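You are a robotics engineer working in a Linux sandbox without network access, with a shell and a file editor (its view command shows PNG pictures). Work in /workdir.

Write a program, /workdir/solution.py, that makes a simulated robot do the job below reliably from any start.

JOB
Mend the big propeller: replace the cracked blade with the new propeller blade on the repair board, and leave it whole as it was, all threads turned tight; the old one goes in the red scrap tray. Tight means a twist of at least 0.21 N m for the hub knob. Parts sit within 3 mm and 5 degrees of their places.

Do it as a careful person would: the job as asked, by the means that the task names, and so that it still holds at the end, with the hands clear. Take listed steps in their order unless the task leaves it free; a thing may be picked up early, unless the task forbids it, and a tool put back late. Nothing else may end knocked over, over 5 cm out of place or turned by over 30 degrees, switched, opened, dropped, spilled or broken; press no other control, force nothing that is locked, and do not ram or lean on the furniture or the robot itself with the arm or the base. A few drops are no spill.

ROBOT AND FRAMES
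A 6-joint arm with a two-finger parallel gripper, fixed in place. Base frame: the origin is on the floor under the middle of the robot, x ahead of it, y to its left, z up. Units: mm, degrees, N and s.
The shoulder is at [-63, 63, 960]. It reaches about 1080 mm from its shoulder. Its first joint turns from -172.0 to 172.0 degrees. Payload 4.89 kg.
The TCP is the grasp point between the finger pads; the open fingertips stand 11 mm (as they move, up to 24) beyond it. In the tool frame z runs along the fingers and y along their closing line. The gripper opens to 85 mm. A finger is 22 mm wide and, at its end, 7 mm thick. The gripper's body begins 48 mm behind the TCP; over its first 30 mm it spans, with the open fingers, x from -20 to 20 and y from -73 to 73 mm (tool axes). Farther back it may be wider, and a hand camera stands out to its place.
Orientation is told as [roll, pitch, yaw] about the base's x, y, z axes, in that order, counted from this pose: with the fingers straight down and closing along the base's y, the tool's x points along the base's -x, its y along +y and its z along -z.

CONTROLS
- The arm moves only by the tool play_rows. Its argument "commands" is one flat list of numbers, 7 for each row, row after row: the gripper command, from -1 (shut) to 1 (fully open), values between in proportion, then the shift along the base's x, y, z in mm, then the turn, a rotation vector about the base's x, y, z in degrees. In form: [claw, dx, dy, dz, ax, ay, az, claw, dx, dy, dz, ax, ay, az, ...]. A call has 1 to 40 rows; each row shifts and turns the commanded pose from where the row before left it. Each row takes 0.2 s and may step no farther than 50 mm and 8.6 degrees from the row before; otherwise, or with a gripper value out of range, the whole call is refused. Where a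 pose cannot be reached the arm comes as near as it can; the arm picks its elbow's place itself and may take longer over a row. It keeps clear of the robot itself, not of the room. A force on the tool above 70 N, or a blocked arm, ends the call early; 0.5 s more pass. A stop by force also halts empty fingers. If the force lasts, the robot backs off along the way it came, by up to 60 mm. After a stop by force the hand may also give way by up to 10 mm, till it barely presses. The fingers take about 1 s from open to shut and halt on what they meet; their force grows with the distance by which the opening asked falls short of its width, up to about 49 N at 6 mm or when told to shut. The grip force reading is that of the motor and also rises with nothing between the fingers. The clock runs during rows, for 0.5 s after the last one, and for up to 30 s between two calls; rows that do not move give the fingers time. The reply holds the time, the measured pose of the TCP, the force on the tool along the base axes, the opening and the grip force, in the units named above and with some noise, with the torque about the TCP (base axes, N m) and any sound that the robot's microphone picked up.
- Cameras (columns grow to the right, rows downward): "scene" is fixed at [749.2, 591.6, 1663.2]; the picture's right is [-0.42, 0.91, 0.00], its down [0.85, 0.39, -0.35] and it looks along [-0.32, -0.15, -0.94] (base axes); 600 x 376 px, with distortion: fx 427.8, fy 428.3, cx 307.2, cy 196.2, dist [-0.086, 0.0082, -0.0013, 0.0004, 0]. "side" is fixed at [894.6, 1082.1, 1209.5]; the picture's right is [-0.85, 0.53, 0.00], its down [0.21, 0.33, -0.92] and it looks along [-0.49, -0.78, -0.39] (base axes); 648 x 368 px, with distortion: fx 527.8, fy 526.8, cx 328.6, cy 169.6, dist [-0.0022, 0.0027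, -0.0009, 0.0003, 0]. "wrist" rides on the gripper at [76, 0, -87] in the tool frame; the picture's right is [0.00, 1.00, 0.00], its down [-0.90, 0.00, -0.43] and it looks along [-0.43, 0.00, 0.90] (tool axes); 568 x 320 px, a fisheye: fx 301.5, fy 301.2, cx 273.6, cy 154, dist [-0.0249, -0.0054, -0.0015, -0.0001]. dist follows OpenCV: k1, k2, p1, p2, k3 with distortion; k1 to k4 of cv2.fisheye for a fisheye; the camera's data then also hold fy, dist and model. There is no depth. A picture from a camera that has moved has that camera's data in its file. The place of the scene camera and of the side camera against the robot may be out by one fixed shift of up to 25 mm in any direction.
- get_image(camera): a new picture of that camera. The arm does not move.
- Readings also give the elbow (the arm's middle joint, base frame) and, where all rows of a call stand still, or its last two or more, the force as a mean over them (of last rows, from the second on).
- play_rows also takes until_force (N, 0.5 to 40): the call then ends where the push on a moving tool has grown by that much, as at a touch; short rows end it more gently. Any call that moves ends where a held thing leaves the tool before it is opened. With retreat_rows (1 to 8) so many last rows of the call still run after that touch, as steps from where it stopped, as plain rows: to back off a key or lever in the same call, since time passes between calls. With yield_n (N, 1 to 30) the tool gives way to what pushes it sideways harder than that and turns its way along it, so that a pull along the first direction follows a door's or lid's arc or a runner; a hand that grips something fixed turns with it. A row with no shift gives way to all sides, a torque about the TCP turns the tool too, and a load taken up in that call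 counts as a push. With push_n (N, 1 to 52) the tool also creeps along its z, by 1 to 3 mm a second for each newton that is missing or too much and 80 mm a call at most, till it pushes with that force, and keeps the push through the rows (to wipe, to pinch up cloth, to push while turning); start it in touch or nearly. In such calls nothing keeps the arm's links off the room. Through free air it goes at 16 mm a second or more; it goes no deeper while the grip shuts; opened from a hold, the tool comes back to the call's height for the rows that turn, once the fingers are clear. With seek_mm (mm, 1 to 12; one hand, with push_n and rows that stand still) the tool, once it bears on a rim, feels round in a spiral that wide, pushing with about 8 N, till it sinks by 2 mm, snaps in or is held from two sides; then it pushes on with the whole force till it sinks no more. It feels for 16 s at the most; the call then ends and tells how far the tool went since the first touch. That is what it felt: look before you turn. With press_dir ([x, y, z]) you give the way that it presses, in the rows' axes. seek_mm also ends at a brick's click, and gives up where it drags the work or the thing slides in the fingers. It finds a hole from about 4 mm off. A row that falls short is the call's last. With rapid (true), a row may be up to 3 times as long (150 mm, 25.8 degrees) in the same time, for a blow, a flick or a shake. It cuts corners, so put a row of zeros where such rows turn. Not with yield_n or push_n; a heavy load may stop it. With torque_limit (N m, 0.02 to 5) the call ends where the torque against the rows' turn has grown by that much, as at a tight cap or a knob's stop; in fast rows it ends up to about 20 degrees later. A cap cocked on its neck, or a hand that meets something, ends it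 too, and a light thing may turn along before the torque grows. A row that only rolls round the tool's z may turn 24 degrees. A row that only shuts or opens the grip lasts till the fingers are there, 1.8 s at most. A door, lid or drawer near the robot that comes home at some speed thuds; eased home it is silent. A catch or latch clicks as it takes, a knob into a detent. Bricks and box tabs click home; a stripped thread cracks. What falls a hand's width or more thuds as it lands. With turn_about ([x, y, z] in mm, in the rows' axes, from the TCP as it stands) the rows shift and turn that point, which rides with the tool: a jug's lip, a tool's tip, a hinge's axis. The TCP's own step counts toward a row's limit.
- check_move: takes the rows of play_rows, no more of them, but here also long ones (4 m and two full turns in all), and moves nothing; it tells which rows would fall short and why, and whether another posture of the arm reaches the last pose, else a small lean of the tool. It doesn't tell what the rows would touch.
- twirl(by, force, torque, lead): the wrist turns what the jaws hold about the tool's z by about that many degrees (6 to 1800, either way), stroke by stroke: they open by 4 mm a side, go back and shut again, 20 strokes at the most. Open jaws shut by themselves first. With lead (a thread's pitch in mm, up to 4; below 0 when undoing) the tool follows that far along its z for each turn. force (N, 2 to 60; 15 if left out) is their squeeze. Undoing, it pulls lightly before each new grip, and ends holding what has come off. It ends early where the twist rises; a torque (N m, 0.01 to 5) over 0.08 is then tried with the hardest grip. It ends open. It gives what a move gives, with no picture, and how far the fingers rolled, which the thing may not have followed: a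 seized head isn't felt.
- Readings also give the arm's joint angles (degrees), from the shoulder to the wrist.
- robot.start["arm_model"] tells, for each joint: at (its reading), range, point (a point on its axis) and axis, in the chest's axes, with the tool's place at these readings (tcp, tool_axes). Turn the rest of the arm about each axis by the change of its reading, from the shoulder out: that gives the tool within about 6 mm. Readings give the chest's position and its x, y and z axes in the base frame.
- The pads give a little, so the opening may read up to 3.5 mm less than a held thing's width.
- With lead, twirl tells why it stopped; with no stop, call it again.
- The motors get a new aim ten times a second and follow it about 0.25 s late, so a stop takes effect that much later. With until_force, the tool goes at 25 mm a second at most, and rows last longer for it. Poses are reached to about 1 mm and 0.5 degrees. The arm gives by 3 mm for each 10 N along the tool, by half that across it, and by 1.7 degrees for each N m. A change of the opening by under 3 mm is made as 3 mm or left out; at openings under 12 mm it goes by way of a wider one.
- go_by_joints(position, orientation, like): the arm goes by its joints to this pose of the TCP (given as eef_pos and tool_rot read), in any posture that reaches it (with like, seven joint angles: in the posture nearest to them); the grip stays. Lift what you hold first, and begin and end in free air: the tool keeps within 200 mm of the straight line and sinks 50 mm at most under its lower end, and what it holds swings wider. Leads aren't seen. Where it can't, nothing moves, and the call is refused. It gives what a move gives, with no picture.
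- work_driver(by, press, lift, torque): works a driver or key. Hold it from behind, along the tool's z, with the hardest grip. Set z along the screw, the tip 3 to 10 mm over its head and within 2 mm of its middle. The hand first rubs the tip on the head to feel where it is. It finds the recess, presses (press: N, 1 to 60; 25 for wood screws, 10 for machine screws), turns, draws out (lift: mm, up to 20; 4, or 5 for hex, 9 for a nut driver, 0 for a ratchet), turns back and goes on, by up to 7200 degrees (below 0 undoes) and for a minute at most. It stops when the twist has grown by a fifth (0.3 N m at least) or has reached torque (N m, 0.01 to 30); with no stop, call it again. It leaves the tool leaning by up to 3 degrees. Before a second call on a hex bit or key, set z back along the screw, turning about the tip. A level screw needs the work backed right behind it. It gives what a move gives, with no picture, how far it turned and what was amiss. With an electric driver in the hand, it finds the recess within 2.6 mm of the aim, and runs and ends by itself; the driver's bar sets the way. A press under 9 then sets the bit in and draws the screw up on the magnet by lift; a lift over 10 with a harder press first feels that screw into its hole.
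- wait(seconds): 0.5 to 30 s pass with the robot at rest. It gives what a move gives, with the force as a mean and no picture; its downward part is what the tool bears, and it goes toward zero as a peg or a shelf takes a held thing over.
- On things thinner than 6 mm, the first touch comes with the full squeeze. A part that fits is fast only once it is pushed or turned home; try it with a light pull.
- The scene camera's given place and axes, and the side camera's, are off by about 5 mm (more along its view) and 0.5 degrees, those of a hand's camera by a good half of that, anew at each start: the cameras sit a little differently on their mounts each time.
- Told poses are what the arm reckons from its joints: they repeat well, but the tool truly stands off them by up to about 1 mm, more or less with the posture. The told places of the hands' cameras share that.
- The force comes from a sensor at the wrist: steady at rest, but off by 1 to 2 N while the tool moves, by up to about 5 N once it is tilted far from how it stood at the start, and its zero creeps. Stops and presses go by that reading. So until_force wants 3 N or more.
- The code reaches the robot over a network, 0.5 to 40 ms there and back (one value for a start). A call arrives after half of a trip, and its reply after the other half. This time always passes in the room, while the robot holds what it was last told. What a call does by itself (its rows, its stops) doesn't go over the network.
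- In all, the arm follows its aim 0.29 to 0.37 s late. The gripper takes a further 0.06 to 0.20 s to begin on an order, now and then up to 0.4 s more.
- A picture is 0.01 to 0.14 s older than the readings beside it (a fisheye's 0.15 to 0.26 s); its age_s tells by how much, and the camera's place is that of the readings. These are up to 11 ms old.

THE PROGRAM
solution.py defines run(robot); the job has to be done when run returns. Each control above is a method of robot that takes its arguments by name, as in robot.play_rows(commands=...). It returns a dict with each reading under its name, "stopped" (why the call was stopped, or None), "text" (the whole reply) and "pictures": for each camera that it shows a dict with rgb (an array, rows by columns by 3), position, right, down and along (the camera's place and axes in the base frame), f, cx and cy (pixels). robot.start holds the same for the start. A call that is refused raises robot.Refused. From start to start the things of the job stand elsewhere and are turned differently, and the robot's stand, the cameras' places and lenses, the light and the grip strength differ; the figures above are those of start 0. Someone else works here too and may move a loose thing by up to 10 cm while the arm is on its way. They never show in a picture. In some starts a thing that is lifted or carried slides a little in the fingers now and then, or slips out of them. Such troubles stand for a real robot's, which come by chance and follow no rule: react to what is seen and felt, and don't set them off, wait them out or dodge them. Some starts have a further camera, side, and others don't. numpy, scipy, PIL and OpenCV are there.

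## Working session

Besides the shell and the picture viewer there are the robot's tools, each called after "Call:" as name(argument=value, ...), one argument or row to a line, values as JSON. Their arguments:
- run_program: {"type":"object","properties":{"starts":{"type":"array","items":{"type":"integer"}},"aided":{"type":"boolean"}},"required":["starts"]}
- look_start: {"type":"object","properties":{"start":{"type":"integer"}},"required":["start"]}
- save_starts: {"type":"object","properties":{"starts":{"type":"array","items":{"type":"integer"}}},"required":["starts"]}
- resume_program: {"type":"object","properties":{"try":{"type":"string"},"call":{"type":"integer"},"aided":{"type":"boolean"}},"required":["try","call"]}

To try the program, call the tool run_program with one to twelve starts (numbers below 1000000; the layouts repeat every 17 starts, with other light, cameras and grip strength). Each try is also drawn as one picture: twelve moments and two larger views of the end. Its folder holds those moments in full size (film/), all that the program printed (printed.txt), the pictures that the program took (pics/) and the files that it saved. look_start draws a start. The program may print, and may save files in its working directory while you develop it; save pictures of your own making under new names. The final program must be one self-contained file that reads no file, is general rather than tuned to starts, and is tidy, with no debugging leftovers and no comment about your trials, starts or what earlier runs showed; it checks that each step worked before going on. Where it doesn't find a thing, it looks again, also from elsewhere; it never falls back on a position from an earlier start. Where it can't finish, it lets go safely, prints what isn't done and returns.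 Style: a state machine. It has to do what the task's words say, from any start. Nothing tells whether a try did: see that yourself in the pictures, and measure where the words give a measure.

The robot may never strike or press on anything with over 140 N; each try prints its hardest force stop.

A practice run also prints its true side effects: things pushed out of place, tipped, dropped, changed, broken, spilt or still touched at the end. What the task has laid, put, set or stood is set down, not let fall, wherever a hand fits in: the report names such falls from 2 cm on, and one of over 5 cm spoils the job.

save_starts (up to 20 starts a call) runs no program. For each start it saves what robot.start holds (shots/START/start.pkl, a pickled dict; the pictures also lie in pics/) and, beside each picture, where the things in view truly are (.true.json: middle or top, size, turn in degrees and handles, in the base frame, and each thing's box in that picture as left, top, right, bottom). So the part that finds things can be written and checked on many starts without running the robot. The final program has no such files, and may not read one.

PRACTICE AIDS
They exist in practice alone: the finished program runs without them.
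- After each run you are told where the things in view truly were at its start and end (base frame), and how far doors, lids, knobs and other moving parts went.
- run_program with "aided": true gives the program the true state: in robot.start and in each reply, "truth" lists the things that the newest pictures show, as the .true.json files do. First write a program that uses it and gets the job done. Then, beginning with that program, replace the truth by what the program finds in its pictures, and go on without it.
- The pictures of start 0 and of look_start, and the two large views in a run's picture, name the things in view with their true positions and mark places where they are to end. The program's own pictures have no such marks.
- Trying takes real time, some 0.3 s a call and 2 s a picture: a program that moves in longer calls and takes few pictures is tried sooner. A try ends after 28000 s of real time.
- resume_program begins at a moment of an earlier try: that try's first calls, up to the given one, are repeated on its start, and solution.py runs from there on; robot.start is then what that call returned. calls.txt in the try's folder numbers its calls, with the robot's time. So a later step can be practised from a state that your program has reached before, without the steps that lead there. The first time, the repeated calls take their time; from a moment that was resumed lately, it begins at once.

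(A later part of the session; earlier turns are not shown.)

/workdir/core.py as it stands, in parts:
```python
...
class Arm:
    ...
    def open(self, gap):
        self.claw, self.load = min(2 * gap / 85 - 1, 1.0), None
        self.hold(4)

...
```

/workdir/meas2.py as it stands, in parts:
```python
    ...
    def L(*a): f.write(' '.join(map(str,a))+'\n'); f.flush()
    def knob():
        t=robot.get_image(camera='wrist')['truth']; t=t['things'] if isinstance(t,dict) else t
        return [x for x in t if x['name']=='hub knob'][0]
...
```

Call:
run_program(
  starts=[1749,1750,1751,1752,1753,1754,1755,1756,1757,1758,1759,1760],
)

```text
start 1749: the program ran to its end; ended at 816 s after 373 calls; force stops 0; side effects: none; picture: runs/051_start1749/film.png
truly, at the start (base frame, mm): propeller blade middle [599.0, 567.0, 812.0], turned 135.0 degrees; propeller blade middle [461.0, 536.0, 778.0], turned -45.0 degrees; hub yoke middle [668.0, 499.0, 820.0], turned -45.0 degrees; hub knob middle [668.0, 499.0, 832.0], turned -45.0 degrees; cracked blade middle [737.0, 430.0, 812.0], turned -45.0 degrees; scrap top [711.0, 286.0, 766.0], turned -45.0 degrees; propeller nut middle [256.0, 888.0, 907.0], turned -45.0 degrees; aisle side heavy motor middle [256.0, 888.0, 860.0], turned to 0.0 degrees (shut 0.0, open 360.0)
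truly, at the end (base frame, mm): propeller blade middle [599.0, 567.0, 812.0], turned 135.0 degrees; propeller blade middle [736.0, 429.0, 812.0], turned -46.0 degrees; hub yoke middle [668.0, 498.0, 820.0], turned -45.0 degrees; hub knob middle [668.0, 498.0, 832.0], turned -155.0 degrees; cracked blade middle [712.0, 285.0, 772.0], turned -45.0 degrees; scrap top [711.0, 286.0, 766.0], turned -45.0 degrees; propeller stand middle [668.0, 498.0, 797.0], turned -45.0 degrees; repair board middle [626.0, 456.0, 767.0], turned -45.0 degrees; red scrap tray middle [711.0, 286.0, 775.0], turned -45.0 degrees; lock nut middle [751.0, 672.0, 877.0], turned -45.0 degrees; aisle side propeller middle [736.0, 679.0, 870.0], turned -45.0 degrees; aisle side small motor middle [751.0, 672.0, 857.0], turned to 0.0 degrees (shut 0.0, open 360.0); lock nut middle [948.0, 620.0, 877.0], turned -45.0 degrees; outer propeller middle [948.0, 604.0, 870.0], turned -45.0 degrees; outer small motor middle [948.0, 620.0, 857.0], turned to -0.0 degrees (shut 0.0, open 360.0); phone middle [711.0, 816.0, 828.0], turned -48.0 degrees
truly, parts that move: aisle side heavy motor turns from 0 (shut) to 360 (open) degrees: 0 at the start, 0 to 0 on the way, 0 at the end; aisle side small motor turns from 0 (shut) to 360 (open) degrees: 0 at the start, 0 to 0 on the way, 0 at the end; outer small motor turns from 0 (shut) to 360 (open) degrees: -0 at the start, -0 to -0 on the way, -0 at the end; battery strap turns from 0 (shut) to 150 (open) degrees: -0 at the start, -0 to -0 on the way, -0 at the end; receiver power button slides from 0 (shut) to 1 (open) mm: -0 at the start, -0 to -0 on the way, -0 at the end; receiver search button slides from 0 (shut) to 1 (open) mm: -0 at the start, -0 to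 -0 on the way, -0 at the end; receiver band button slides from 0 (shut) to 1 (open) mm: -0 at the start, -0 to -0 on the way, -0 at the end; phone power button slides from 0 (shut) to 1 (open) mm: -0 at the start, -0 to -0 on the way, -0 at the end
fit_knob: the part slipped out of the fingers
The propeller is mended.

start 1750: the program ran to its end; ended at 953 s after 453 calls; force stops 0; side effects: none; picture: runs/051_start1750/film.png
truly, at the start (base frame, mm): propeller blade middle [599.0, 567.0, 812.0], turned 135.0 degrees; propeller blade middle [461.0, 536.0, 778.0], turned -45.0 degrees; hub yoke middle [668.0, 499.0, 820.0], turned -45.0 degrees; hub knob middle [668.0, 499.0, 832.0], turned -45.0 degrees; cracked blade middle [737.0, 430.0, 812.0], turned -45.0 degrees; scrap top [711.0, 286.0, 766.0], turned -45.0 degrees; red scrap tray middle [711.0, 286.0, 775.0], turned -45.0 degrees; repair board middle [626.0, 456.0, 767.0], turned -45.0 degrees; propeller stand middle [668.0, 499.0, 797.0], turned -45.0 degrees
truly, at the end (base frame, mm): propeller blade middle [600.0, 568.0, 812.0], turned 134.0 degrees; propeller blade middle [736.0, 429.0, 812.0], turned -45.0 degrees; hub yoke middle [668.0, 498.0, 820.0], turned -45.0 degrees; hub knob middle [668.0, 498.0, 832.0], turned 26.0 degrees; cracked blade middle [712.0, 285.0, 772.0], turned -45.0 degrees; scrap top [711.0, 286.0, 766.0], turned -45.0 degrees; propeller stand middle [668.0, 498.0, 797.0], turned -45.0 degrees; repair board middle [626.0, 456.0, 767.0], turned -45.0 degrees; red scrap tray middle [711.0, 286.0, 775.0], turned -45.0 degrees; lock nut middle [751.0, 672.0, 877.0], turned -45.0 degrees; aisle side propeller middle [736.0, 679.0, 870.0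], turned -45.0 degrees; aisle side small motor middle [751.0, 672.0, 857.0], turned to 0.0 degrees (shut 0.0, open 360.0); lock nut middle [948.0, 620.0, 877.0], turned -45.0 degrees; outer propeller middle [948.0, 604.0, 870.0], turned -45.0 degrees; outer small motor middle [948.0, 620.0, 857.0], turned to -0.0 degrees (shut 0.0, open 360.0); phone middle [711.0, 816.0, 828.0], turned -48.0 degrees
truly, parts that move: aisle side small motor turns from 0 (shut) to 360 (open) degrees: 0 at the start, 0 to 0 on the way, 0 at the end; battery strap turns from 0 (shut) to 150 (open) degrees: -0 at the start, -0 to -0 on the way, -0 at the end; outer small motor turns from 0 (shut) to 360 (open) degrees: -0 at the start, -0 to -0 on the way, -0 at the end; receiver channel button slides from 0 (shut) to 1 (open) mm: -0 at the start, -0 to -0 on the way, -0 at the end; receiver record button slides from 0 (shut) to 1 (open) mm: -0 at the start, -0 to -0 on the way, -0 at the end; inner whip aerial turns from 0 (shut) to 75 (open) degrees: -0 at the start, -0 to -0 on the way, -0 at the end; phone power button slides from 0 (shut) to 1 (open) mm: -0 at the start, -0 to -0 on the way, -0 at the end; aisle side heavy motor turns from 0 (shut) to 360 (open) degrees: 0 at the start, 0 to 0 on the way, 0 at the end
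unscrew_knob: the part slipped out of the fingers
The propeller is mended.

start 1751: the program ran to its end; ended at 780 s after 347 calls; force stops 0; side effects: none; picture: runs/051_start1751/film.png
truly, at the start (base frame, mm): propeller blade middle [564.0, 674.0, 812.0], turned 135.0 degrees; propeller blade middle [426.0, 642.0, 778.0], turned -45.0 degrees; hub yoke middle [633.0, 605.0, 820.0], turned -45.0 degrees; hub knob middle [633.0, 605.0, 832.0], turned -45.0 degrees; cracked blade middle [702.0, 536.0, 812.0], turned -45.0 degrees; scrap top [675.0, 393.0, 766.0], turned -45.0 degrees; red scrap tray middle [675.0, 393.0, 775.0], turned -45.0 degrees
truly, at the end (base frame, mm): propeller blade middle [564.0, 674.0, 812.0], turned 135.0 degrees; propeller blade middle [700.0, 535.0, 812.0], turned -46.0 degrees; hub yoke middle [632.0, 604.0, 820.0], turned -45.0 degrees; hub knob middle [632.0, 605.0, 832.0], turned -154.0 degrees; cracked blade middle [676.0, 391.0, 772.0], turned -45.0 degrees; scrap top [675.0, 393.0, 766.0], turned -45.0 degrees; propeller stand middle [632.0, 605.0, 797.0], turned -45.0 degrees; repair board middle [590.0, 562.0, 767.0], turned -45.0 degrees; red scrap tray middle [675.0, 393.0, 775.0], turned -45.0 degrees; lock nut middle [715.0, 779.0, 877.0], turned -45.0 degrees; aisle side propeller middle [700.0, 786.0, 870.0], turned -45.0 degrees; aisle side small motor middle [715.0, 779.0, 857.0], turned to 0.0 degrees (shut 0.0, open 360.0); lock nut middle [913.0, 726.0, 877.0], turned -45.0 degrees; outer propeller middle [912.0, 710.0, 870.0], turned -45.0 degrees; outer small motor middle [913.0, 726.0, 857.0], turned to -0.0 degrees (shut 0.0, open 360.0); phone middle [676.0, 922.0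, 828.0], turned -48.0 degrees
truly, parts that move: aisle side small motor turns from 0 (shut) to 360 (open) degrees: 0 at the start, 0 to 0 on the way, 0 at the end; outer small motor turns from 0 (shut) to 360 (open) degrees: -0 at the start, -0 to -0 on the way, -0 at the end; battery strap turns from 0 (shut) to 150 (open) degrees: -0 at the start, -0 to -0 on the way, -0 at the end; phone stand turns from 0 (shut) to 44 (open) degrees: 44 at the start, 44 to 44 on the way, 44 at the end; receiver power button slides from 0 (shut) to 1 (open) mm: -0 at the start, -0 to -0 on the way, -0 at the end; receiver search button slides from 0 (shut) to 1 (open) mm: -0 at the start, -0 to -0 on the way, -0 at the end; phone power button slides from 0 (shut) to 1 (open) mm: -0 at the start, -0 to -0 on the way, -0 at the end; aisle side heavy motor turns from 0 (shut) to 360 (open) degrees: 0 at the start, 0 to 0 on the way, 0 at the end
The propeller is mended.

start 1752: the program ran to its end; ended at 798 s after 393 calls; force stops 0; side effects: none; picture: runs/051_start1752/film.png
truly, at the start (base frame, mm): propeller blade middle [670.0, 568.0, 812.0], turned 135.0 degrees; propeller blade middle [532.0, 536.0, 778.0], turned -45.0 degrees; hub yoke middle [739.0, 499.0, 820.0], turned -45.0 degrees; hub knob middle [739.0, 499.0, 832.0], turned -45.0 degrees; cracked blade middle [808.0, 430.0, 812.0], turned -45.0 degrees; scrap top [781.0, 287.0, 766.0], turned -45.0 degrees; red scrap tray middle [781.0, 287.0, 775.0], turned -45.0 degrees
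truly, at the end (base frame, mm): propeller blade middle [670.0, 568.0, 812.0], turned 135.0 degrees; propeller blade middle [807.0, 429.0, 812.0], turned -46.0 degrees; hub yoke middle [739.0, 498.0, 820.0], turned -45.0 degrees; hub knob middle [739.0, 499.0, 832.0], turned -155.0 degrees; cracked blade middle [782.0, 284.0, 772.0], turned -45.0 degrees; scrap top [781.0, 287.0, 766.0], turned -45.0 degrees; propeller stand middle [739.0, 499.0, 797.0], turned -45.0 degrees; repair board middle [696.0, 456.0, 767.0], turned -45.0 degrees; red scrap tray middle [781.0, 287.0, 775.0], turned -45.0 degrees; lock nut middle [822.0, 673.0, 877.0], turned -45.0 degrees; aisle side propeller middle [806.0, 680.0, 870.0], turned -45.0 degrees; aisle side small motor middle [822.0, 673.0, 857.0], turned to 0.0 degrees (shut 0.0, open 360.0); lock nut middle [1019.0, 620.0, 877.0], turned -45.0 degrees; outer propeller middle [1019.0, 604.0, 870.0], turned -45.0 degrees; outer small motor middle [1019.0, 620.0, 857.0], turned to -0.0 degrees (shut 0.0, open 360.0); phone middle [782.0, 816.0, 828.0], turned -48.0 degrees
truly, parts that move: aisle side small motor turns from 0 (shut) to 360 (open) degrees: 0 at the start, 0 to 0 on the way, 0 at the end; outer small motor turns from 0 (shut) to 360 (open) degrees: -0 at the start, -0 to -0 on the way, -0 at the end; battery strap turns from 0 (shut) to 150 (open) degrees: -0 at the start, -0 to -0 on the way, -0 at the end; receiver power button slides from 0 (shut) to 1 (open) mm: -0 at the start, -0 to -0 on the way, -0 at the end; receiver search button slides from 0 (shut) to 1 (open) mm: -0 at the start, -0 to -0 on the way, -0 at the end; receiver band button slides from 0 (shut) to 1 (open) mm: -0 at the start, -0 to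 -0 on the way, -0 at the end; phone power button slides from 0 (shut) to 1 (open) mm: -0 at the start, -0 to -0 on the way, -0 at the end; phone stand turns from 0 (shut) to 44 (open) degrees: 44 at the start, 44 to 44 on the way, 44 at the end
fit_blade: the part slipped out of the fingers
The propeller is mended.

start 1753: the program ran to its end; ended at 864 s after 439 calls; force stops 0; side effects: none; picture: runs/051_start1753/film.png
truly, at the start (base frame, mm): propeller blade middle [635.0, 603.0, 812.0], turned 135.0 degrees; propeller blade middle [497.0, 571.0, 778.0], turned -45.0 degrees; hub yoke middle [704.0, 534.0, 820.0], turned -45.0 degrees; hub knob middle [704.0, 534.0, 832.0], turned -45.0 degrees; cracked blade middle [773.0, 465.0, 812.0], turned -45.0 degrees; scrap top [746.0, 322.0, 766.0], turned -45.0 degrees; red scrap tray middle [746.0, 322.0, 775.0], turned -45.0 degrees; repair board middle [661.0, 491.0, 767.0], turned -45.0 degrees; propeller stand middle [704.0, 534.0, 797.0], turned -45.0 degrees
truly, at the end (base frame, mm): propeller blade middle [634.0, 603.0, 812.0], turned 135.0 degrees; propeller blade middle [771.0, 464.0, 812.0], turned -46.0 degrees; hub yoke middle [703.0, 534.0, 820.0], turned -45.0 degrees; hub knob middle [703.0, 534.0, 832.0], turned -155.0 degrees; cracked blade middle [747.0, 320.0, 772.0], turned -45.0 degrees; scrap top [746.0, 322.0, 766.0], turned -45.0 degrees; propeller stand middle [703.0, 534.0, 797.0], turned -45.0 degrees; repair board middle [661.0, 491.0, 767.0], turned -45.0 degrees; red scrap tray middle [746.0, 322.0, 775.0], turned -45.0 degrees; lock nut middle [787.0, 708.0, 877.0], turned -45.0 degrees; aisle side propeller middle [771.0, 715.0, 870.0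], turned -45.0 degrees; aisle side small motor middle [787.0, 708.0, 857.0], turned to 0.0 degrees (shut 0.0, open 360.0); lock nut middle [984.0, 655.0, 877.0], turned -45.0 degrees; outer propeller middle [983.0, 639.0, 870.0], turned -45.0 degrees; outer small motor middle [984.0, 655.0, 857.0], turned to -0.0 degrees (shut 0.0, open 360.0); phone middle [747.0, 851.0, 828.0], turned -48.0 degrees
truly, parts that move: aisle side small motor turns from 0 (shut) to 360 (open) degrees: 0 at the start, 0 to 0 on the way, 0 at the end; outer small motor turns from 0 (shut) to 360 (open) degrees: -0 at the start, -0 to -0 on the way, -0 at the end; battery strap turns from 0 (shut) to 150 (open) degrees: -0 at the start, -0 to -0 on the way, -0 at the end; phone stand turns from 0 (shut) to 44 (open) degrees: 44 at the start, 44 to 44 on the way, 44 at the end; receiver power button slides from 0 (shut) to 1 (open) mm: -0 at the start, -0 to -0 on the way, -0 at the end; receiver search button slides from 0 (shut) to 1 (open) mm: -0 at the start, -0 to -0 on the way, -0 at the end; inner whip aerial turns from 0 (shut) to 75 (open) degrees: -0 at the start, -0 to -0 on the way, -0 at the end; phone power button slides from 0 (shut) to 1 (open) mm: -0 at the start, -0 to -0 on the way, -0 at the end
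fit_blade: the part slipped out of the fingers
fit_blade: the part slipped out of the fingers
The propeller is mended.

start 1754: the program ran to its end; ended at 782 s after 353 calls; force stops 0; side effects: none; picture: runs/051_start1754/film.png
truly, at the start (base frame, mm): propeller blade middle [705.0, 603.0, 812.0], turned 135.0 degrees; propeller blade middle [567.0, 571.0, 778.0], turned -45.0 degrees; hub yoke middle [774.0, 534.0, 820.0], turned -45.0 degrees; hub knob middle [774.0, 534.0, 832.0], turned -45.0 degrees; cracked blade middle [843.0, 465.0, 812.0], turned -45.0 degrees; scrap top [817.0, 322.0, 766.0], turned -45.0 degrees; red scrap tray middle [817.0, 322.0, 775.0], turned -45.0 degrees
truly, at the end (base frame, mm): propeller blade middle [705.0, 603.0, 812.0], turned 135.0 degrees; propeller blade middle [842.0, 464.0, 812.0], turned -46.0 degrees; hub yoke middle [774.0, 533.0, 820.0], turned -45.0 degrees; hub knob middle [774.0, 534.0, 832.0], turned -155.0 degrees; cracked blade middle [819.0, 321.0, 772.0], turned -45.0 degrees; scrap top [817.0, 322.0, 766.0], turned -45.0 degrees; propeller stand middle [774.0, 534.0, 797.0], turned -45.0 degrees; repair board middle [732.0, 492.0, 767.0], turned -45.0 degrees; red scrap tray middle [817.0, 322.0, 775.0], turned -45.0 degrees; lock nut middle [857.0, 708.0, 877.0], turned -45.0 degrees; aisle side propeller middle [841.0, 715.0, 870.0], turned -45.0 degrees; aisle side small motor middle [857.0, 708.0, 857.0], turned to 0.0 degrees (shut 0.0, open 360.0); lock nut middle [1054.0, 655.0, 877.0], turned -45.0 degrees; outer propeller middle [1054.0, 640.0, 870.0], turned -45.0 degrees; outer small motor middle [1054.0, 655.0, 857.0], turned to -0.0 degrees (shut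 0.0, open 360.0); phone middle [817.0, 852.0, 828.0], turned -48.0 degrees
truly, parts that move: aisle side small motor turns from 0 (shut) to 360 (open) degrees: 0 at the start, 0 to 0 on the way, 0 at the end; battery strap turns from 0 (shut) to 150 (open) degrees: -0 at the start, -0 to -0 on the way, -0 at the end; outer small motor turns from 0 (shut) to 360 (open) degrees: -0 at the start, -0 to -0 on the way, -0 at the end; phone stand turns from 0 (shut) to 44 (open) degrees: 44 at the start, 44 to 44 on the way, 44 at the end; phone power button slides from 0 (shut) to 1 (open) mm: -0 at the start, -0 to -0 on the way, -0 at the end; aisle side heavy motor turns from 0 (shut) to 360 (open) degrees: 0 at the start, 0 to 0 on the way, 0 at the end; receiver record button slides from 0 (shut) to 1 (open) mm: -0 at the start, -0 to -0 on the way, -0 at the end; inner whip aerial turns from 0 (shut) to 75 (open) degrees: -0 at the start, -0 to -0 on the way, -0 at the end
The propeller is mended.

start 1755: the program ran to its end; ended at 775 s after 347 calls; force stops 0; side effects: none; picture: runs/051_start1755/film.png
truly, at the start (base frame, mm): propeller blade middle [635.0, 532.0, 812.0], turned 135.0 degrees; propeller blade middle [497.0, 500.0, 778.0], turned -45.0 degrees; hub yoke middle [704.0, 463.0, 820.0], turned -45.0 degrees; hub knob middle [704.0, 463.0, 832.0], turned -45.0 degrees; cracked blade middle [773.0, 394.0, 812.0], turned -45.0 degrees; scrap top [746.0, 251.0, 766.0], turned -45.0 degrees; repair board middle [661.0, 421.0, 767.0], turned -45.0 degrees; propeller stand middle [704.0, 463.0, 797.0], turned -45.0 degrees; red scrap tray middle [746.0, 251.0, 775.0], turned -45.0 degrees
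truly, at the end (base frame, mm): propeller blade middle [635.0, 532.0, 812.0], turned 135.0 degrees; propeller blade middle [772.0, 394.0, 812.0], turned -46.0 degrees; hub yoke middle [703.0, 463.0, 820.0], turned -45.0 degrees; hub knob middle [703.0, 463.0, 832.0], turned -143.0 degrees; cracked blade middle [747.0, 249.0, 772.0], turned -45.0 degrees; scrap top [746.0, 251.0, 766.0], turned -45.0 degrees; propeller stand middle [703.0, 463.0, 797.0], turned -45.0 degrees; repair board middle [661.0, 421.0, 767.0], turned -45.0 degrees; red scrap tray middle [746.0, 251.0, 775.0], turned -45.0 degrees; lock nut middle [787.0, 637.0, 877.0], turned -45.0 degrees; aisle side propeller middle [771.0, 644.0, 870.0], turned -45.0 degrees; aisle side small motor middle [787.0, 637.0, 857.0], turned to 0.0 degrees (shut 0.0, open 360.0); lock nut middle [984.0, 584.0, 877.0], turned -45.0 degrees; outer propeller middle [983.0, 569.0, 870.0], turned -45.0 degrees; outer small motor middle [984.0, 584.0, 857.0], turned to -0.0 degrees (shut 0.0, open 360.0); phone middle [747.0, 781.0, 828.0], turned -48.0 degrees
truly, parts that move: aisle side small motor turns from 0 (shut) to 360 (open) degrees: 0 at the start, 0 to 0 on the way, 0 at the end; outer small motor turns from 0 (shut) to 360 (open) degrees: -0 at the start, -0 to -0 on the way, -0 at the end; battery strap turns from 0 (shut) to 150 (open) degrees: -0 at the start, -0 to -0 on the way, -0 at the end; receiver power button slides from 0 (shut) to 1 (open) mm: -0 at the start, -0 to -0 on the way, -0 at the end; receiver search button slides from 0 (shut) to 1 (open) mm: -0 at the start, -0 to -0 on the way, -0 at the end; receiver band button slides from 0 (shut) to 1 (open) mm: -0 at the start, -0 to -0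 on the way, -0 at the end; phone power button slides from 0 (shut) to 1 (open) mm: -0 at the start, -0 to -0 on the way, -0 at the end; aisle side heavy motor turns from 0 (shut) to 360 (open) degrees: 0 at the start, 0 to 0 on the way, 0 at the end
The propeller is mended.

start 1756: the program ran to its end; ended at 966 s after 440 calls; force stops 0; side effects: none; picture: runs/051_start1756/film.png
truly, at the start (base frame, mm): propeller blade middle [635.0, 674.0, 812.0], turned 135.0 degrees; propeller blade middle [497.0, 642.0, 778.0], turned -45.0 degrees; hub yoke middle [704.0, 605.0, 820.0], turned -45.0 degrees; hub knob middle [704.0, 605.0, 832.0], turned -45.0 degrees; cracked blade middle [773.0, 536.0, 812.0], turned -45.0 degrees; scrap top [746.0, 392.0, 766.0], turned -45.0 degrees
truly, at the end (base frame, mm): propeller blade middle [635.0, 673.0, 812.0], turned 135.0 degrees; propeller blade middle [771.0, 534.0, 812.0], turned -46.0 degrees; hub yoke middle [703.0, 604.0, 820.0], turned -45.0 degrees; hub knob middle [703.0, 604.0, 832.0], turned -155.0 degrees; cracked blade middle [748.0, 391.0, 772.0], turned -45.0 degrees; scrap top [746.0, 392.0, 766.0], turned -45.0 degrees; propeller stand middle [703.0, 604.0, 797.0], turned -45.0 degrees; repair board middle [661.0, 562.0, 767.0], turned -45.0 degrees; red scrap tray middle [746.0, 392.0, 775.0], turned -45.0 degrees; lock nut middle [787.0, 778.0, 877.0], turned -45.0 degrees; aisle side propeller middle [771.0, 785.0, 870.0], turned -45.0 degrees; aisle side small motor middle [787.0, 778.0, 857.0], turned to 0.0 degrees (shut 0.0, open 360.0); lock nut middle [984.0, 726.0, 877.0], turned -45.0 degrees; outer propeller middle [983.0, 710.0, 870.0], turned -45.0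 degrees; outer small motor middle [984.0, 726.0, 857.0], turned to -0.0 degrees (shut 0.0, open 360.0); phone middle [747.0, 922.0, 828.0], turned -48.0 degrees
truly, parts that move: aisle side small motor turns from 0 (shut) to 360 (open) degrees: 0 at the start, 0 to 0 on the way, 0 at the end; outer small motor turns from 0 (shut) to 360 (open) degrees: -0 at the start, -0 to -0 on the way, -0 at the end; battery strap turns from 0 (shut) to 150 (open) degrees: -0 at the start, -0 to -0 on the way, -0 at the end; phone stand turns from 0 (shut) to 44 (open) degrees: 44 at the start, 44 to 44 on the way, 44 at the end; receiver power button slides from 0 (shut) to 1 (open) mm: -0 at the start, -0 to -0 on the way, -0 at the end; receiver search button slides from 0 (shut) to 1 (open) mm: -0 at the start, -0 to -0 on the way, -0 at the end; phone power button slides from 0 (shut) to 1 (open) mm: -0 at the start, -0 to -0 on the way, -0 at the end; aisle side heavy motor turns from 0 (shut) to 360 (open) degrees: 0 at the start, 0 to 0 on the way, 0 at the end
The propeller is mended.

start 1757: the program ran to its end; ended at 759 s after 348 calls; force stops 0; side effects: none; picture: runs/051_start1757/film.png
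truly, at the start (base frame, mm): propeller blade middle [599.0, 567.0, 812.0], turned 135.0 degrees; propeller blade middle [461.0, 536.0, 778.0], turned -45.0 degrees; hub yoke middle [668.0, 499.0, 820.0], turned -45.0 degrees; hub knob middle [668.0, 499.0, 832.0], turned -45.0 degrees; cracked blade middle [737.0, 430.0, 812.0], turned -45.0 degrees; scrap top [711.0, 286.0, 766.0], turned -45.0 degrees; red scrap tray middle [711.0, 286.0, 775.0], turned -45.0 degrees
truly, at the end (base frame, mm): propeller blade middle [599.0, 568.0, 812.0], turned 135.0 degrees; propeller blade middle [736.0, 429.0, 812.0], turned -46.0 degrees; hub yoke middle [668.0, 498.0, 820.0], turned -45.0 degrees; hub knob middle [668.0, 498.0, 832.0], turned -154.0 degrees; cracked blade middle [711.0, 285.0, 772.0], turned -45.0 degrees; scrap top [711.0, 286.0, 766.0], turned -45.0 degrees; propeller stand middle [668.0, 498.0, 797.0], turned -45.0 degrees; repair board middle [626.0, 456.0, 767.0], turned -45.0 degrees; red scrap tray middle [711.0, 286.0, 775.0], turned -45.0 degrees; lock nut middle [751.0, 672.0, 877.0], turned -45.0 degrees; aisle side propeller middle [736.0, 679.0, 870.0], turned -45.0 degrees; aisle side small motor middle [751.0, 672.0, 857.0], turned to 0.0 degrees (shut 0.0, open 360.0); lock nut middle [948.0, 620.0, 877.0], turned -45.0 degrees; outer propeller middle [948.0, 604.0, 870.0], turned -45.0 degrees; outer small motor middle [948.0, 620.0, 857.0], turned to -0.0 degrees (shut 0.0, open 360.0); phone middle [711.0, 816.0, 828.0], turned -48.0 degrees
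truly, parts that move: aisle side small motor turns from 0 (shut) to 360 (open) degrees: 0 at the start, 0 to 0 on the way, 0 at the end; outer small motor turns from 0 (shut) to 360 (open) degrees: -0 at the start, -0 to -0 on the way, -0 at the end; battery strap turns from 0 (shut) to 150 (open) degrees: -0 at the start, -0 to -0 on the way, -0 at the end; phone stand turns from 0 (shut) to 44 (open) degrees: 44 at the start, 44 to 44 on the way, 44 at the end; receiver channel button slides from 0 (shut) to 1 (open) mm: -0 at the start, -0 to -0 on the way, -0 at the end; phone power button slides from 0 (shut) to 1 (open) mm: -0 at the start, -0 to -0 on the way, -0 at the end; aisle side heavy motor turns from 0 (shut) to 360 (open) degrees: 0 at the start, 0 to 0 on the way, 0 at the end; receiver record button slides from 0 (shut) to 1 (open) mm: -0 at the start, -0 to -0 on the way, -0 at the end
The propeller is mended.

start 1758: the program ran to its end; ended at 828 s after 400 calls; force stops 0; side effects: none; picture: runs/051_start1758/film.png
truly, at the start (base frame, mm): propeller blade middle [564.0, 674.0, 812.0], turned 135.0 degrees; propeller blade middle [426.0, 642.0, 778.0], turned -45.0 degrees; hub yoke middle [633.0, 605.0, 820.0], turned -45.0 degrees; hub knob middle [633.0, 605.0, 832.0], turned -45.0 degrees; cracked blade middle [702.0, 536.0, 812.0], turned -45.0 degrees; scrap top [675.0, 392.0, 766.0], turned -45.0 degrees; red scrap tray middle [675.0, 392.0, 775.0], turned -45.0 degrees
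truly, at the end (base frame, mm): propeller blade middle [564.0, 674.0, 812.0], turned 134.0 degrees; propeller blade middle [701.0, 535.0, 812.0], turned -46.0 degrees; hub yoke middle [633.0, 605.0, 820.0], turned -45.0 degrees; hub knob middle [633.0, 605.0, 832.0], turned -155.0 degrees; cracked blade middle [676.0, 392.0, 772.0], turned -45.0 degrees; scrap top [675.0, 392.0, 766.0], turned -45.0 degrees; propeller stand middle [633.0, 605.0, 797.0], turned -45.0 degrees; repair board middle [590.0, 562.0, 767.0], turned -45.0 degrees; red scrap tray middle [675.0, 392.0, 775.0], turned -45.0 degrees; lock nut middle [716.0, 778.0, 877.0], turned -45.0 degrees; aisle side propeller middle [700.0, 785.0, 870.0], turned -45.0 degrees; aisle side small motor middle [716.0, 778.0, 857.0], turned to 0.0 degrees (shut 0.0, open 360.0); lock nut middle [913.0, 726.0, 877.0], turned -45.0 degrees; outer propeller middle [913.0, 710.0, 870.0], turned -45.0 degrees; outer small motor middle [913.0, 726.0, 857.0], turned to -0.0 degrees (shut 0.0, open 360.0); phone middle [676.0, 922.0, 828.0], turned -48.0 degrees
truly, parts that move: aisle side small motor turns from 0 (shut) to 360 (open) degrees: 0 at the start, 0 to 0 on the way, 0 at the end; outer small motor turns from 0 (shut) to 360 (open) degrees: -0 at the start, -0 to -0 on the way, -0 at the end; battery strap turns from 0 (shut) to 150 (open) degrees: -0 at the start, -0 to -0 on the way, -0 at the end; phone stand turns from 0 (shut) to 44 (open) degrees: 44 at the start, 44 to 44 on the way, 44 at the end; receiver power button slides from 0 (shut) to 1 (open) mm: -0 at the start, -0 to -0 on the way, -0 at the end; receiver search button slides from 0 (shut) to 1 (open) mm: -0 at the start, -0 to -0 on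 the way, -0 at the end; phone power button slides from 0 (shut) to 1 (open) mm: -0 at the start, -0 to -0 on the way, -0 at the end; aisle side heavy motor turns from 0 (shut) to 360 (open) degrees: 0 at the start, 0 to 0 on the way, 0 at the end
scrap_blade: the part slipped out of the fingers
fit_yoke: the part slipped out of the fingers
The propeller is mended.

start 1759: the program ran to its end; ended at 981 s after 442 calls; force stops 0; side effects: none; picture: runs/051_start1759/film.png
truly, at the start (base frame, mm): propeller blade middle [670.0, 567.0, 812.0], turned 135.0 degrees; propeller blade middle [532.0, 536.0, 778.0], turned -45.0 degrees; hub yoke middle [739.0, 499.0, 820.0], turned -45.0 degrees; hub knob middle [739.0, 499.0, 832.0], turned -45.0 degrees; cracked blade middle [808.0, 430.0, 812.0], turned -45.0 degrees; scrap top [781.0, 286.0, 766.0], turned -45.0 degrees; propeller nut middle [326.0, 888.0, 907.0], turned -45.0 degrees; aisle side heavy motor middle [326.0, 888.0, 860.0], turned to 0.0 degrees (shut 0.0, open 360.0)
truly, at the end (base frame, mm): propeller blade middle [670.0, 568.0, 812.0], turned 134.0 degrees; propeller blade middle [806.0, 429.0, 812.0], turned -46.0 degrees; hub yoke middle [738.0, 498.0, 820.0], turned -45.0 degrees; hub knob middle [739.0, 498.0, 832.0], turned -156.0 degrees; cracked blade middle [783.0, 285.0, 772.0], turned -45.0 degrees; scrap top [781.0, 286.0, 766.0], turned -45.0 degrees; propeller stand middle [739.0, 498.0, 797.0], turned -45.0 degrees; repair board middle [696.0, 456.0, 767.0], turned -45.0 degrees; red scrap tray middle [781.0, 286.0, 775.0], turned -45.0 degrees; lock nut middle [822.0, 672.0, 877.0], turned -45.0 degrees; aisle side propeller middle [806.0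, 679.0, 870.0], turned -45.0 degrees; aisle side small motor middle [822.0, 672.0, 857.0], turned to 0.0 degrees (shut 0.0, open 360.0); lock nut middle [1019.0, 620.0, 877.0], turned -45.0 degrees; outer propeller middle [1019.0, 604.0, 870.0], turned -45.0 degrees; outer small motor middle [1019.0, 620.0, 857.0], turned to -0.0 degrees (shut 0.0, open 360.0); phone middle [782.0, 816.0, 828.0], turned -48.0 degrees
truly, parts that move: aisle side heavy motor turns from 0 (shut) to 360 (open) degrees: 0 at the start, 0 to 0 on the way, 0 at the end; aisle side small motor turns from 0 (shut) to 360 (open) degrees: 0 at the start, 0 to 0 on the way, 0 at the end; outer small motor turns from 0 (shut) to 360 (open) degrees: -0 at the start, -0 to -0 on the way, -0 at the end; battery strap turns from 0 (shut) to 150 (open) degrees: -0 at the start, -0 to -0 on the way, -0 at the end; phone stand turns from 0 (shut) to 44 (open) degrees: 44 at the start, 44 to 44 on the way, 44 at the end; receiver channel button slides from 0 (shut) to 1 (open) mm: -0 at the start, -0 to -0 on the way, -0 at the end; phone power button slides from 0 (shut) to 1 (open) mm: -0 at the start, -0 to -0 on the way, -0 at the end; receiver record button slides from 0 (shut) to 1 (open) mm: -0 at the start, -0 to -0 on the way, -0 at the end
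The propeller is mended.

start 1760: the program ran to its end; ended at 771 s after 351 calls; force stops 0; side effects: none; picture: runs/051_start1760/film.png
truly, at the start (base frame, mm): propeller blade middle [635.0, 603.0, 812.0], turned 135.0 degrees; propeller blade middle [497.0, 571.0, 778.0], turned -45.0 degrees; hub yoke middle [704.0, 534.0, 820.0], turned -45.0 degrees; hub knob middle [704.0, 534.0, 832.0], turned -45.0 degrees; cracked blade middle [773.0, 465.0, 812.0], turned -45.0 degrees; scrap top [746.0, 322.0, 766.0], turned -45.0 degrees; red scrap tray middle [746.0, 322.0, 775.0], turned -45.0 degrees; repair board middle [661.0, 491.0, 767.0], turned -45.0 degrees
truly, at the end (base frame, mm): propeller blade middle [635.0, 603.0, 812.0], turned 135.0 degrees; propeller blade middle [771.0, 464.0, 812.0], turned -46.0 degrees; hub yoke middle [703.0, 533.0, 820.0], turned -45.0 degrees; hub knob middle [703.0, 534.0, 832.0], turned -158.0 degrees; cracked blade middle [748.0, 320.0, 772.0], turned -45.0 degrees; scrap top [746.0, 322.0, 766.0], turned -45.0 degrees; propeller stand middle [703.0, 534.0, 797.0], turned -45.0 degrees; repair board middle [661.0, 491.0, 767.0], turned -45.0 degrees; red scrap tray middle [746.0, 322.0, 775.0], turned -45.0 degrees; lock nut middle [787.0, 708.0, 877.0], turned -45.0 degrees; aisle side propeller middle [771.0, 715.0, 870.0], turned -45.0 degrees; aisle side small motor middle [787.0, 708.0, 857.0], turned to 0.0 degrees (shut 0.0, open 360.0); lock nut middle [984.0, 655.0, 877.0], turned -45.0 degrees; outer propeller middle [983.0, 639.0, 870.0], turned -45.0 degrees; outer small motor middle [984.0, 655.0, 857.0], turned to -0.0 degrees (shut 0.0, open 360.0); phone middle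 [747.0, 851.0, 828.0], turned -48.0 degrees
truly, parts that move: aisle side small motor turns from 0 (shut) to 360 (open) degrees: 0 at the start, 0 to 0 on the way, 0 at the end; outer small motor turns from 0 (shut) to 360 (open) degrees: -0 at the start, -0 to -0 on the way, -0 at the end; battery strap turns from 0 (shut) to 150 (open) degrees: -0 at the start, -0 to -0 on the way, -0 at the end; phone stand turns from 0 (shut) to 44 (open) degrees: 44 at the start, 44 to 44 on the way, 44 at the end; receiver power button slides from 0 (shut) to 1 (open) mm: -0 at the start, -0 to -0 on the way, -0 at the end; receiver search button slides from 0 (shut) to 1 (open) mm: -0 at the start, -0 to -0 on the way, -0 at the end; phone power button slides from 0 (shut) to 1 (open) mm: -0 at the start, -0 to -0 on the way, -0 at the end; aisle side heavy motor turns from 0 (shut) to 360 (open) degrees: 0 at the start, 0 to 0 on the way, 0 at the end
The propeller is mended.
```

```bash
cd /workdir && cat meas2.py && ls runs/051_start1750 && tail -n 3 runs/051_start1750/calls.txt | cut -c1-200 && tail -n 2 runs/051_start1755/calls.txt | cut -c1-200 && tail -n 2 runs/051_start1756/calls.txt | cut -c1-200
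```

```text
# ================= measure the knob's twist at the end of a try: first a little on, then back
def run(robot):
    arm=Arm(robot); f=open('log.txt','w')
    def L(*a): f.write(' '.join(map(str,a))+'\n'); f.flush()
    def knob():
        t=robot.get_image(camera='wrist')['truth']; t=t['things'] if isinstance(t,dict) else t
        return [x for x in t if x['name']=='hub knob'][0]
    k=knob(); goal=level(np.add(k['centre'],[0,0,finger_reach(27)-5.2]),-45)
    arm.open(42); arm.move(goal.raised(50)); arm.move(goal,5,touch=8); arm.hold(3)
    zero=arm.reply['moment'][2]
    arm.grip(27); L('start',k,'zero',zero,'gap',arm.gap,arm.reply['grip_force'])
    out=[]
    for i in range(16):
        r=robot.play_rows(commands=[-1,0,0,0,0,0,4.0]+[-1,0,0,0,0,0,0]*3); out.append('%.0f:%.2f'%(knob()['yaw'],zero-r['moment'][2]))
    L(' '.join(out))
    arm.take(r); arm.open(42); arm.move(arm.aim.raised(50))
calls.txt
film
film.png
pics
printed.txt
solution.py
451 951.6 s play_rows
452 952.6 s play_rows
453 952.6 s get_image
346 774.7 s play_rows
347 774.7 s get_image
439 966.0 s play_rows
440 966.1 s get_image
```

View /workdir/runs/051_start1750/film.png

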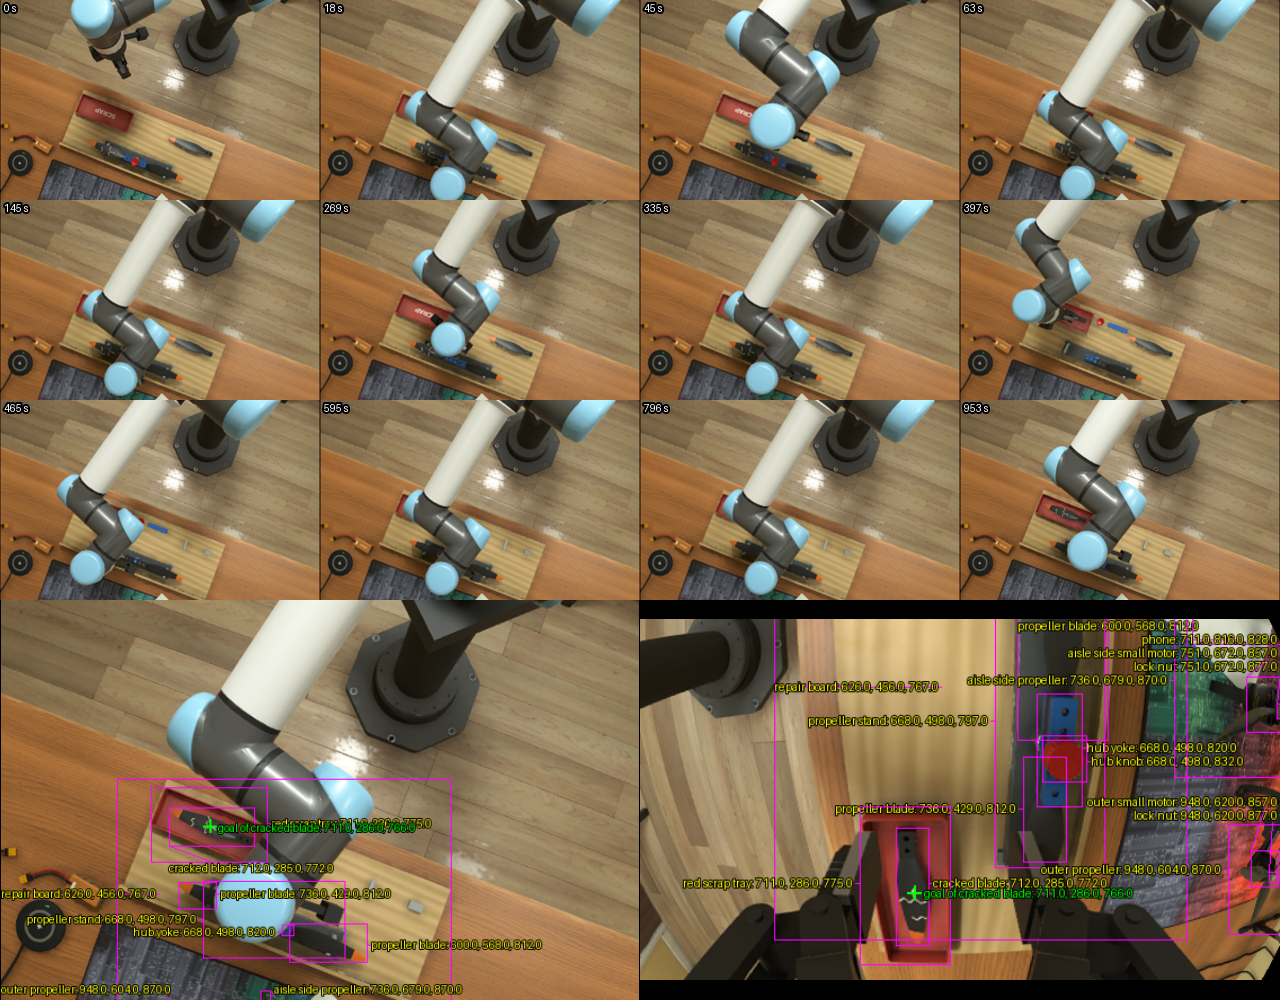

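```bash
cd /workdir && python3 - <<'E'
s=open('meas2.py').read()
s=s.replace("    k=knob(); goal=","""    t=robot.get_image(camera='wrist')['truth']; t=t['things'] if isinstance(t,dict) else t
    for x in t:
        if x['name'] in ('propeller blade','hub yoke','hub knob','cracked blade','propeller stand'): L(x['name'],x.get('centre'),x.get('yaw'))
    k=knob(); goal=""")
open('meas3.py','w').write(s)
E
cat core.py meas3.py > solution.py && python3 -c "import solution"; cat runs/04[01]*/log.txt | cut -c1-400 | head -8
```

```text
start {'name': 'hub knob', 'centre': [703.0, 605.0, 832.0], 'size': [28.0, 27.0, 15.0], 'yaw': 145.0, 'tilt': 0, 'foot_top_z': [825.0, 840.0]} zero 0.01 gap 27.7 43.9
145:0.11 145:0.12 145:0.44 149:0.44 153:0.41 157:0.33 161:0.28 165:0.23 169:0.16 173:0.13 177:0.08 -179:0.05 -175:0.11 -171:0.01 -167:0.08 -163:0.06
start {'name': 'hub knob', 'centre': [668.0, 498.0, 832.0], 'size': [28.0, 27.0, 15.0], 'yaw': 38.0, 'tilt': 0, 'foot_top_z': [825.0, 840.0]} zero 0.04 gap 27.8 41.3
38:0.08 38:0.04 38:0.37 40:0.42 44:0.46 48:0.34 52:0.27 56:0.21 60:0.26 64:0.15 68:0.09 72:0.14 77:0.10 81:0.09 85:0.09 89:0.04
```

Call:
resume_program(
  try="051_start1750",
  call=453,
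  aided=true,
)

```text
start 1750: the program ran to its end; ended at 988 s after 41 calls; force stops 0; side effects: none; picture: runs/052_start1750/film.png
truly, at the start (base frame, mm): propeller blade middle [599.0, 567.0, 812.0], turned 135.0 degrees; propeller blade middle [461.0, 536.0, 778.0], turned -45.0 degrees; hub yoke middle [668.0, 499.0, 820.0], turned -45.0 degrees; hub knob middle [668.0, 499.0, 832.0], turned -45.0 degrees; cracked blade middle [737.0, 430.0, 812.0], turned -45.0 degrees; scrap top [711.0, 286.0, 766.0], turned -45.0 degrees; red scrap tray middle [711.0, 286.0, 775.0], turned -45.0 degrees; repair board middle [626.0, 456.0, 767.0], turned -45.0 degrees; propeller stand middle [668.0, 499.0, 797.0], turned -45.0 degrees
truly, at the end (base frame, mm): propeller blade middle [600.0, 568.0, 812.0], turned 134.0 degrees; propeller blade middle [737.0, 430.0, 812.0], turned -45.0 degrees; hub yoke middle [668.0, 499.0, 820.0], turned -45.0 degrees; hub knob middle [668.0, 498.0, 832.0], turned 89.0 degrees; cracked blade middle [712.0, 285.0, 772.0], turned -45.0 degrees; scrap top [711.0, 286.0, 766.0], turned -45.0 degrees; propeller stand middle [668.0, 498.0, 797.0], turned -45.0 degrees; repair board middle [626.0, 456.0, 767.0], turned -45.0 degrees; lock nut middle [751.0, 672.0, 877.0], turned -45.0 degrees; aisle side propeller middle [736.0, 679.0, 870.0], turned -45.0 degrees; aisle side small motor middle [751.0, 672.0, 857.0], turned to 0.0 degrees (shut 0.0, open 360.0); red scrap tray middle [711.0, 286.0, 775.0], turned -45.0 degrees; outer propeller middle [948.0, 604.0, 870.0], turned -45.0 degrees; phone middle [711.0, 816.0, 828.0], turned -48.0 degrees; cream flight battery middle [830.0, 773.0, 881.0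], turned -45.0 degrees; battery strap middle [878.0, 760.0, 901.0], turned to -0.0 degrees (shut 0.0, open 150.0)
truly, parts that move: aisle side small motor turns from 0 (shut) to 360 (open) degrees: 0 at the start, 0 to 0 on the way, 0 at the end; battery strap turns from 0 (shut) to 150 (open) degrees: -0 at the start, -0 to -0 on the way, -0 at the end; phone stand turns from 0 (shut) to 44 (open) degrees: 44 at the start, 44 to 44 on the way, 44 at the end; receiver power button slides from 0 (shut) to 1 (open) mm: -0 at the start, -0 to -0 on the way, -0 at the end; receiver search button slides from 0 (shut) to 1 (open) mm: -0 at the start, -0 to -0 on the way, -0 at the end; receiver record button slides from 0 (shut) to 1 (open) mm: -0 at the start, -0 to -0 on the way, -0 at the end; receiver channel button slides from 0 (shut) to 1 (open) mm: -0 at the start, -0 to -0 on the way, -0 at the end; aisle side heavy motor turns from 0 (shut) to 360 (open) degrees: 0 at the start, 0 to 0 on the way, 0 at the end
```

```bash
cd /workdir && cp core.py solution.py; cat runs/052*/log.txt | cut -c1-400
```

```text
propeller blade [600.0, 568.0, 812.0] 134.0
propeller blade [736.0, 429.0, 812.0] -45.0
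hub yoke [668.0, 498.0, 820.0] -45.0
hub knob [668.0, 498.0, 832.0] 26.0
cracked blade [712.0, 285.0, 772.0] -45.0
propeller stand [668.0, 498.0, 797.0] -45.0
start {'name': 'hub knob', 'centre': [668.0, 498.0, 832.0], 'size': [28.0, 27.0, 15.0], 'yaw': 26.0, 'tilt': 0, 'foot_top_z': [825.0, 840.0]} zero 0.02 gap 26.9 40.6
28:0.44 32:0.35 36:0.35 40:0.26 44:0.15 48:0.15 52:0.14 56:0.06 61:0.07 65:0.11 69:0.06 73:0.05 77:0.03 81:0.07 85:0.03 89:0.04
```

```bash
cd /workdir && cat mk.sh && cat d2.py | cut -c1-170 | head -40; echo ----; grep -n -i -E "truth|open\(['\"]|pickle|debug|trial|start [0-9]|earlier|TODO|imwrite|\.save\(" core.py; awk 'length>110' core.py | wc -l; sed -n 1,24p core.py; ./mk.sh drop.py d2.py
```

```text
#!/bin/bash
cd /workdir; cat core.py dev.py "$@" > solution.py; python3 -m py_compile solution.py

DROP_MAX=1; DROP_RATE=1.3; TRIES=20; _CAP=900; _WALL=2400
_sd=Mender.set_down; _ca=Mender.carry; _F={}
def _sd2(s,goal):
    if s.held in('knob','yoke') and s.held not in _F:
        _F[s.held]=1; return False
    return _sd(s,goal)
def _ca2(s,*a):
    if _F.get(s.held)==1:
        _F[s.held]=2; s.arm.open(s.arm.gap+8); _L('DROP forced'); raise Setback('dropped')
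    return _ca(s,*a)
Mender.set_down=_sd2; Mender.carry=_ca2
_wrap(Mender,'neighbours',lambda s,r,n:_L('  neighbours',n,r))
----
0
"""Mend the big propeller.

A state machine undoes the hub knob, lays knob and yoke aside, puts the cracked blade in the
scrap tray, sets the new blade on the hub's pins, puts the yoke back and tightens the knob.
Things are found by their colours and then measured by fitting their shapes to picture edges.
Units are mm, degrees, N and N m.
"""
from collections import Counter
from functools import lru_cache
from itertools import product

import cv2
import numpy as np
from scipy.spatial.transform import Rotation

UP = np.array([0.0, 0.0, 1.0])


class Setback(Exception):
    """A step did not work out and has to be begun anew."""


# ---------------------------------------------------------------- geometry
```

Call:
run_program(
  starts=[1739],
  aided=true,
)

```text
start 1739: the program ran to its end; ended at 872 s after 579 calls; force stops 0; side effects: none; picture: runs/053_start1739/film.png
truly, at the start (base frame, mm): propeller blade middle [635.0, 674.0, 812.0], turned 135.0 degrees; propeller blade middle [497.0, 642.0, 778.0], turned -45.0 degrees; hub yoke middle [704.0, 605.0, 820.0], turned -45.0 degrees; hub knob middle [704.0, 605.0, 832.0], turned -45.0 degrees; cracked blade middle [773.0, 536.0, 812.0], turned -45.0 degrees; scrap top [746.0, 392.0, 766.0], turned -45.0 degrees
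truly, at the end (base frame, mm): propeller blade middle [635.0, 674.0, 812.0], turned 134.0 degrees; propeller blade middle [772.0, 536.0, 812.0], turned -45.0 degrees; hub yoke middle [704.0, 604.0, 820.0], turned -45.0 degrees; hub knob middle [704.0, 604.0, 838.0], turned -46.0 degrees; cracked blade middle [747.0, 391.0, 772.0], turned -45.0 degrees; scrap top [746.0, 392.0, 766.0], turned -45.0 degrees; propeller stand middle [704.0, 604.0, 797.0], turned -45.0 degrees; repair board middle [661.0, 562.0, 767.0], turned -45.0 degrees; lock nut middle [787.0, 778.0, 877.0], turned -45.0 degrees; aisle side small motor middle [787.0, 778.0, 857.0], turned to 0.0 degrees (shut 0.0, open 360.0); aisle side propeller middle [771.0, 785.0, 870.0], turned -45.0 degrees; red scrap tray middle [746.0, 392.0, 775.0], turned -45.0 degrees; lock nut middle [984.0, 726.0, 877.0], turned -45.0 degrees; outer propeller middle [983.0, 710.0, 870.0], turned -45.0 degrees; outer small motor middle [984.0, 726.0, 857.0], turned to -0.0 degrees (shut 0.0, open 360.0); phone middle [747.0, 922.0, 828.0], turned -48.0 degrees
truly, parts that move: aisle side small motor turns from 0 (shut) to 360 (open) degrees: 0 at the start, 0 to 0 on the way, 0 at the end; outer small motor turns from 0 (shut) to 360 (open) degrees: -0 at the start, -0 to -0 on the way, -0 at the end; phone stand turns from 0 (shut) to 44 (open) degrees: 44 at the start, 44 to 44 on the way, 44 at the end; phone power button slides from 0 (shut) to 1 (open) mm: -0 at the start, -0 to -0 on the way, -0 at the end; battery strap turns from 0 (shut) to 150 (open) degrees: -0 at the start, -0 to -0 on the way, -0 at the end; aisle side heavy motor turns from 0 (shut) to 360 (open) degrees: 0 at the start, 0 to 0 on the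 way, 0 at the end; receiver record button slides from 0 (shut) to 1 (open) mm: -0 at the start, -0 to -0 on the way, -0 at the end; inner whip aerial turns from 0 (shut) to 75 (open) degrees: -0 at the start, -0 to -0 on the way, -0 at the end
```

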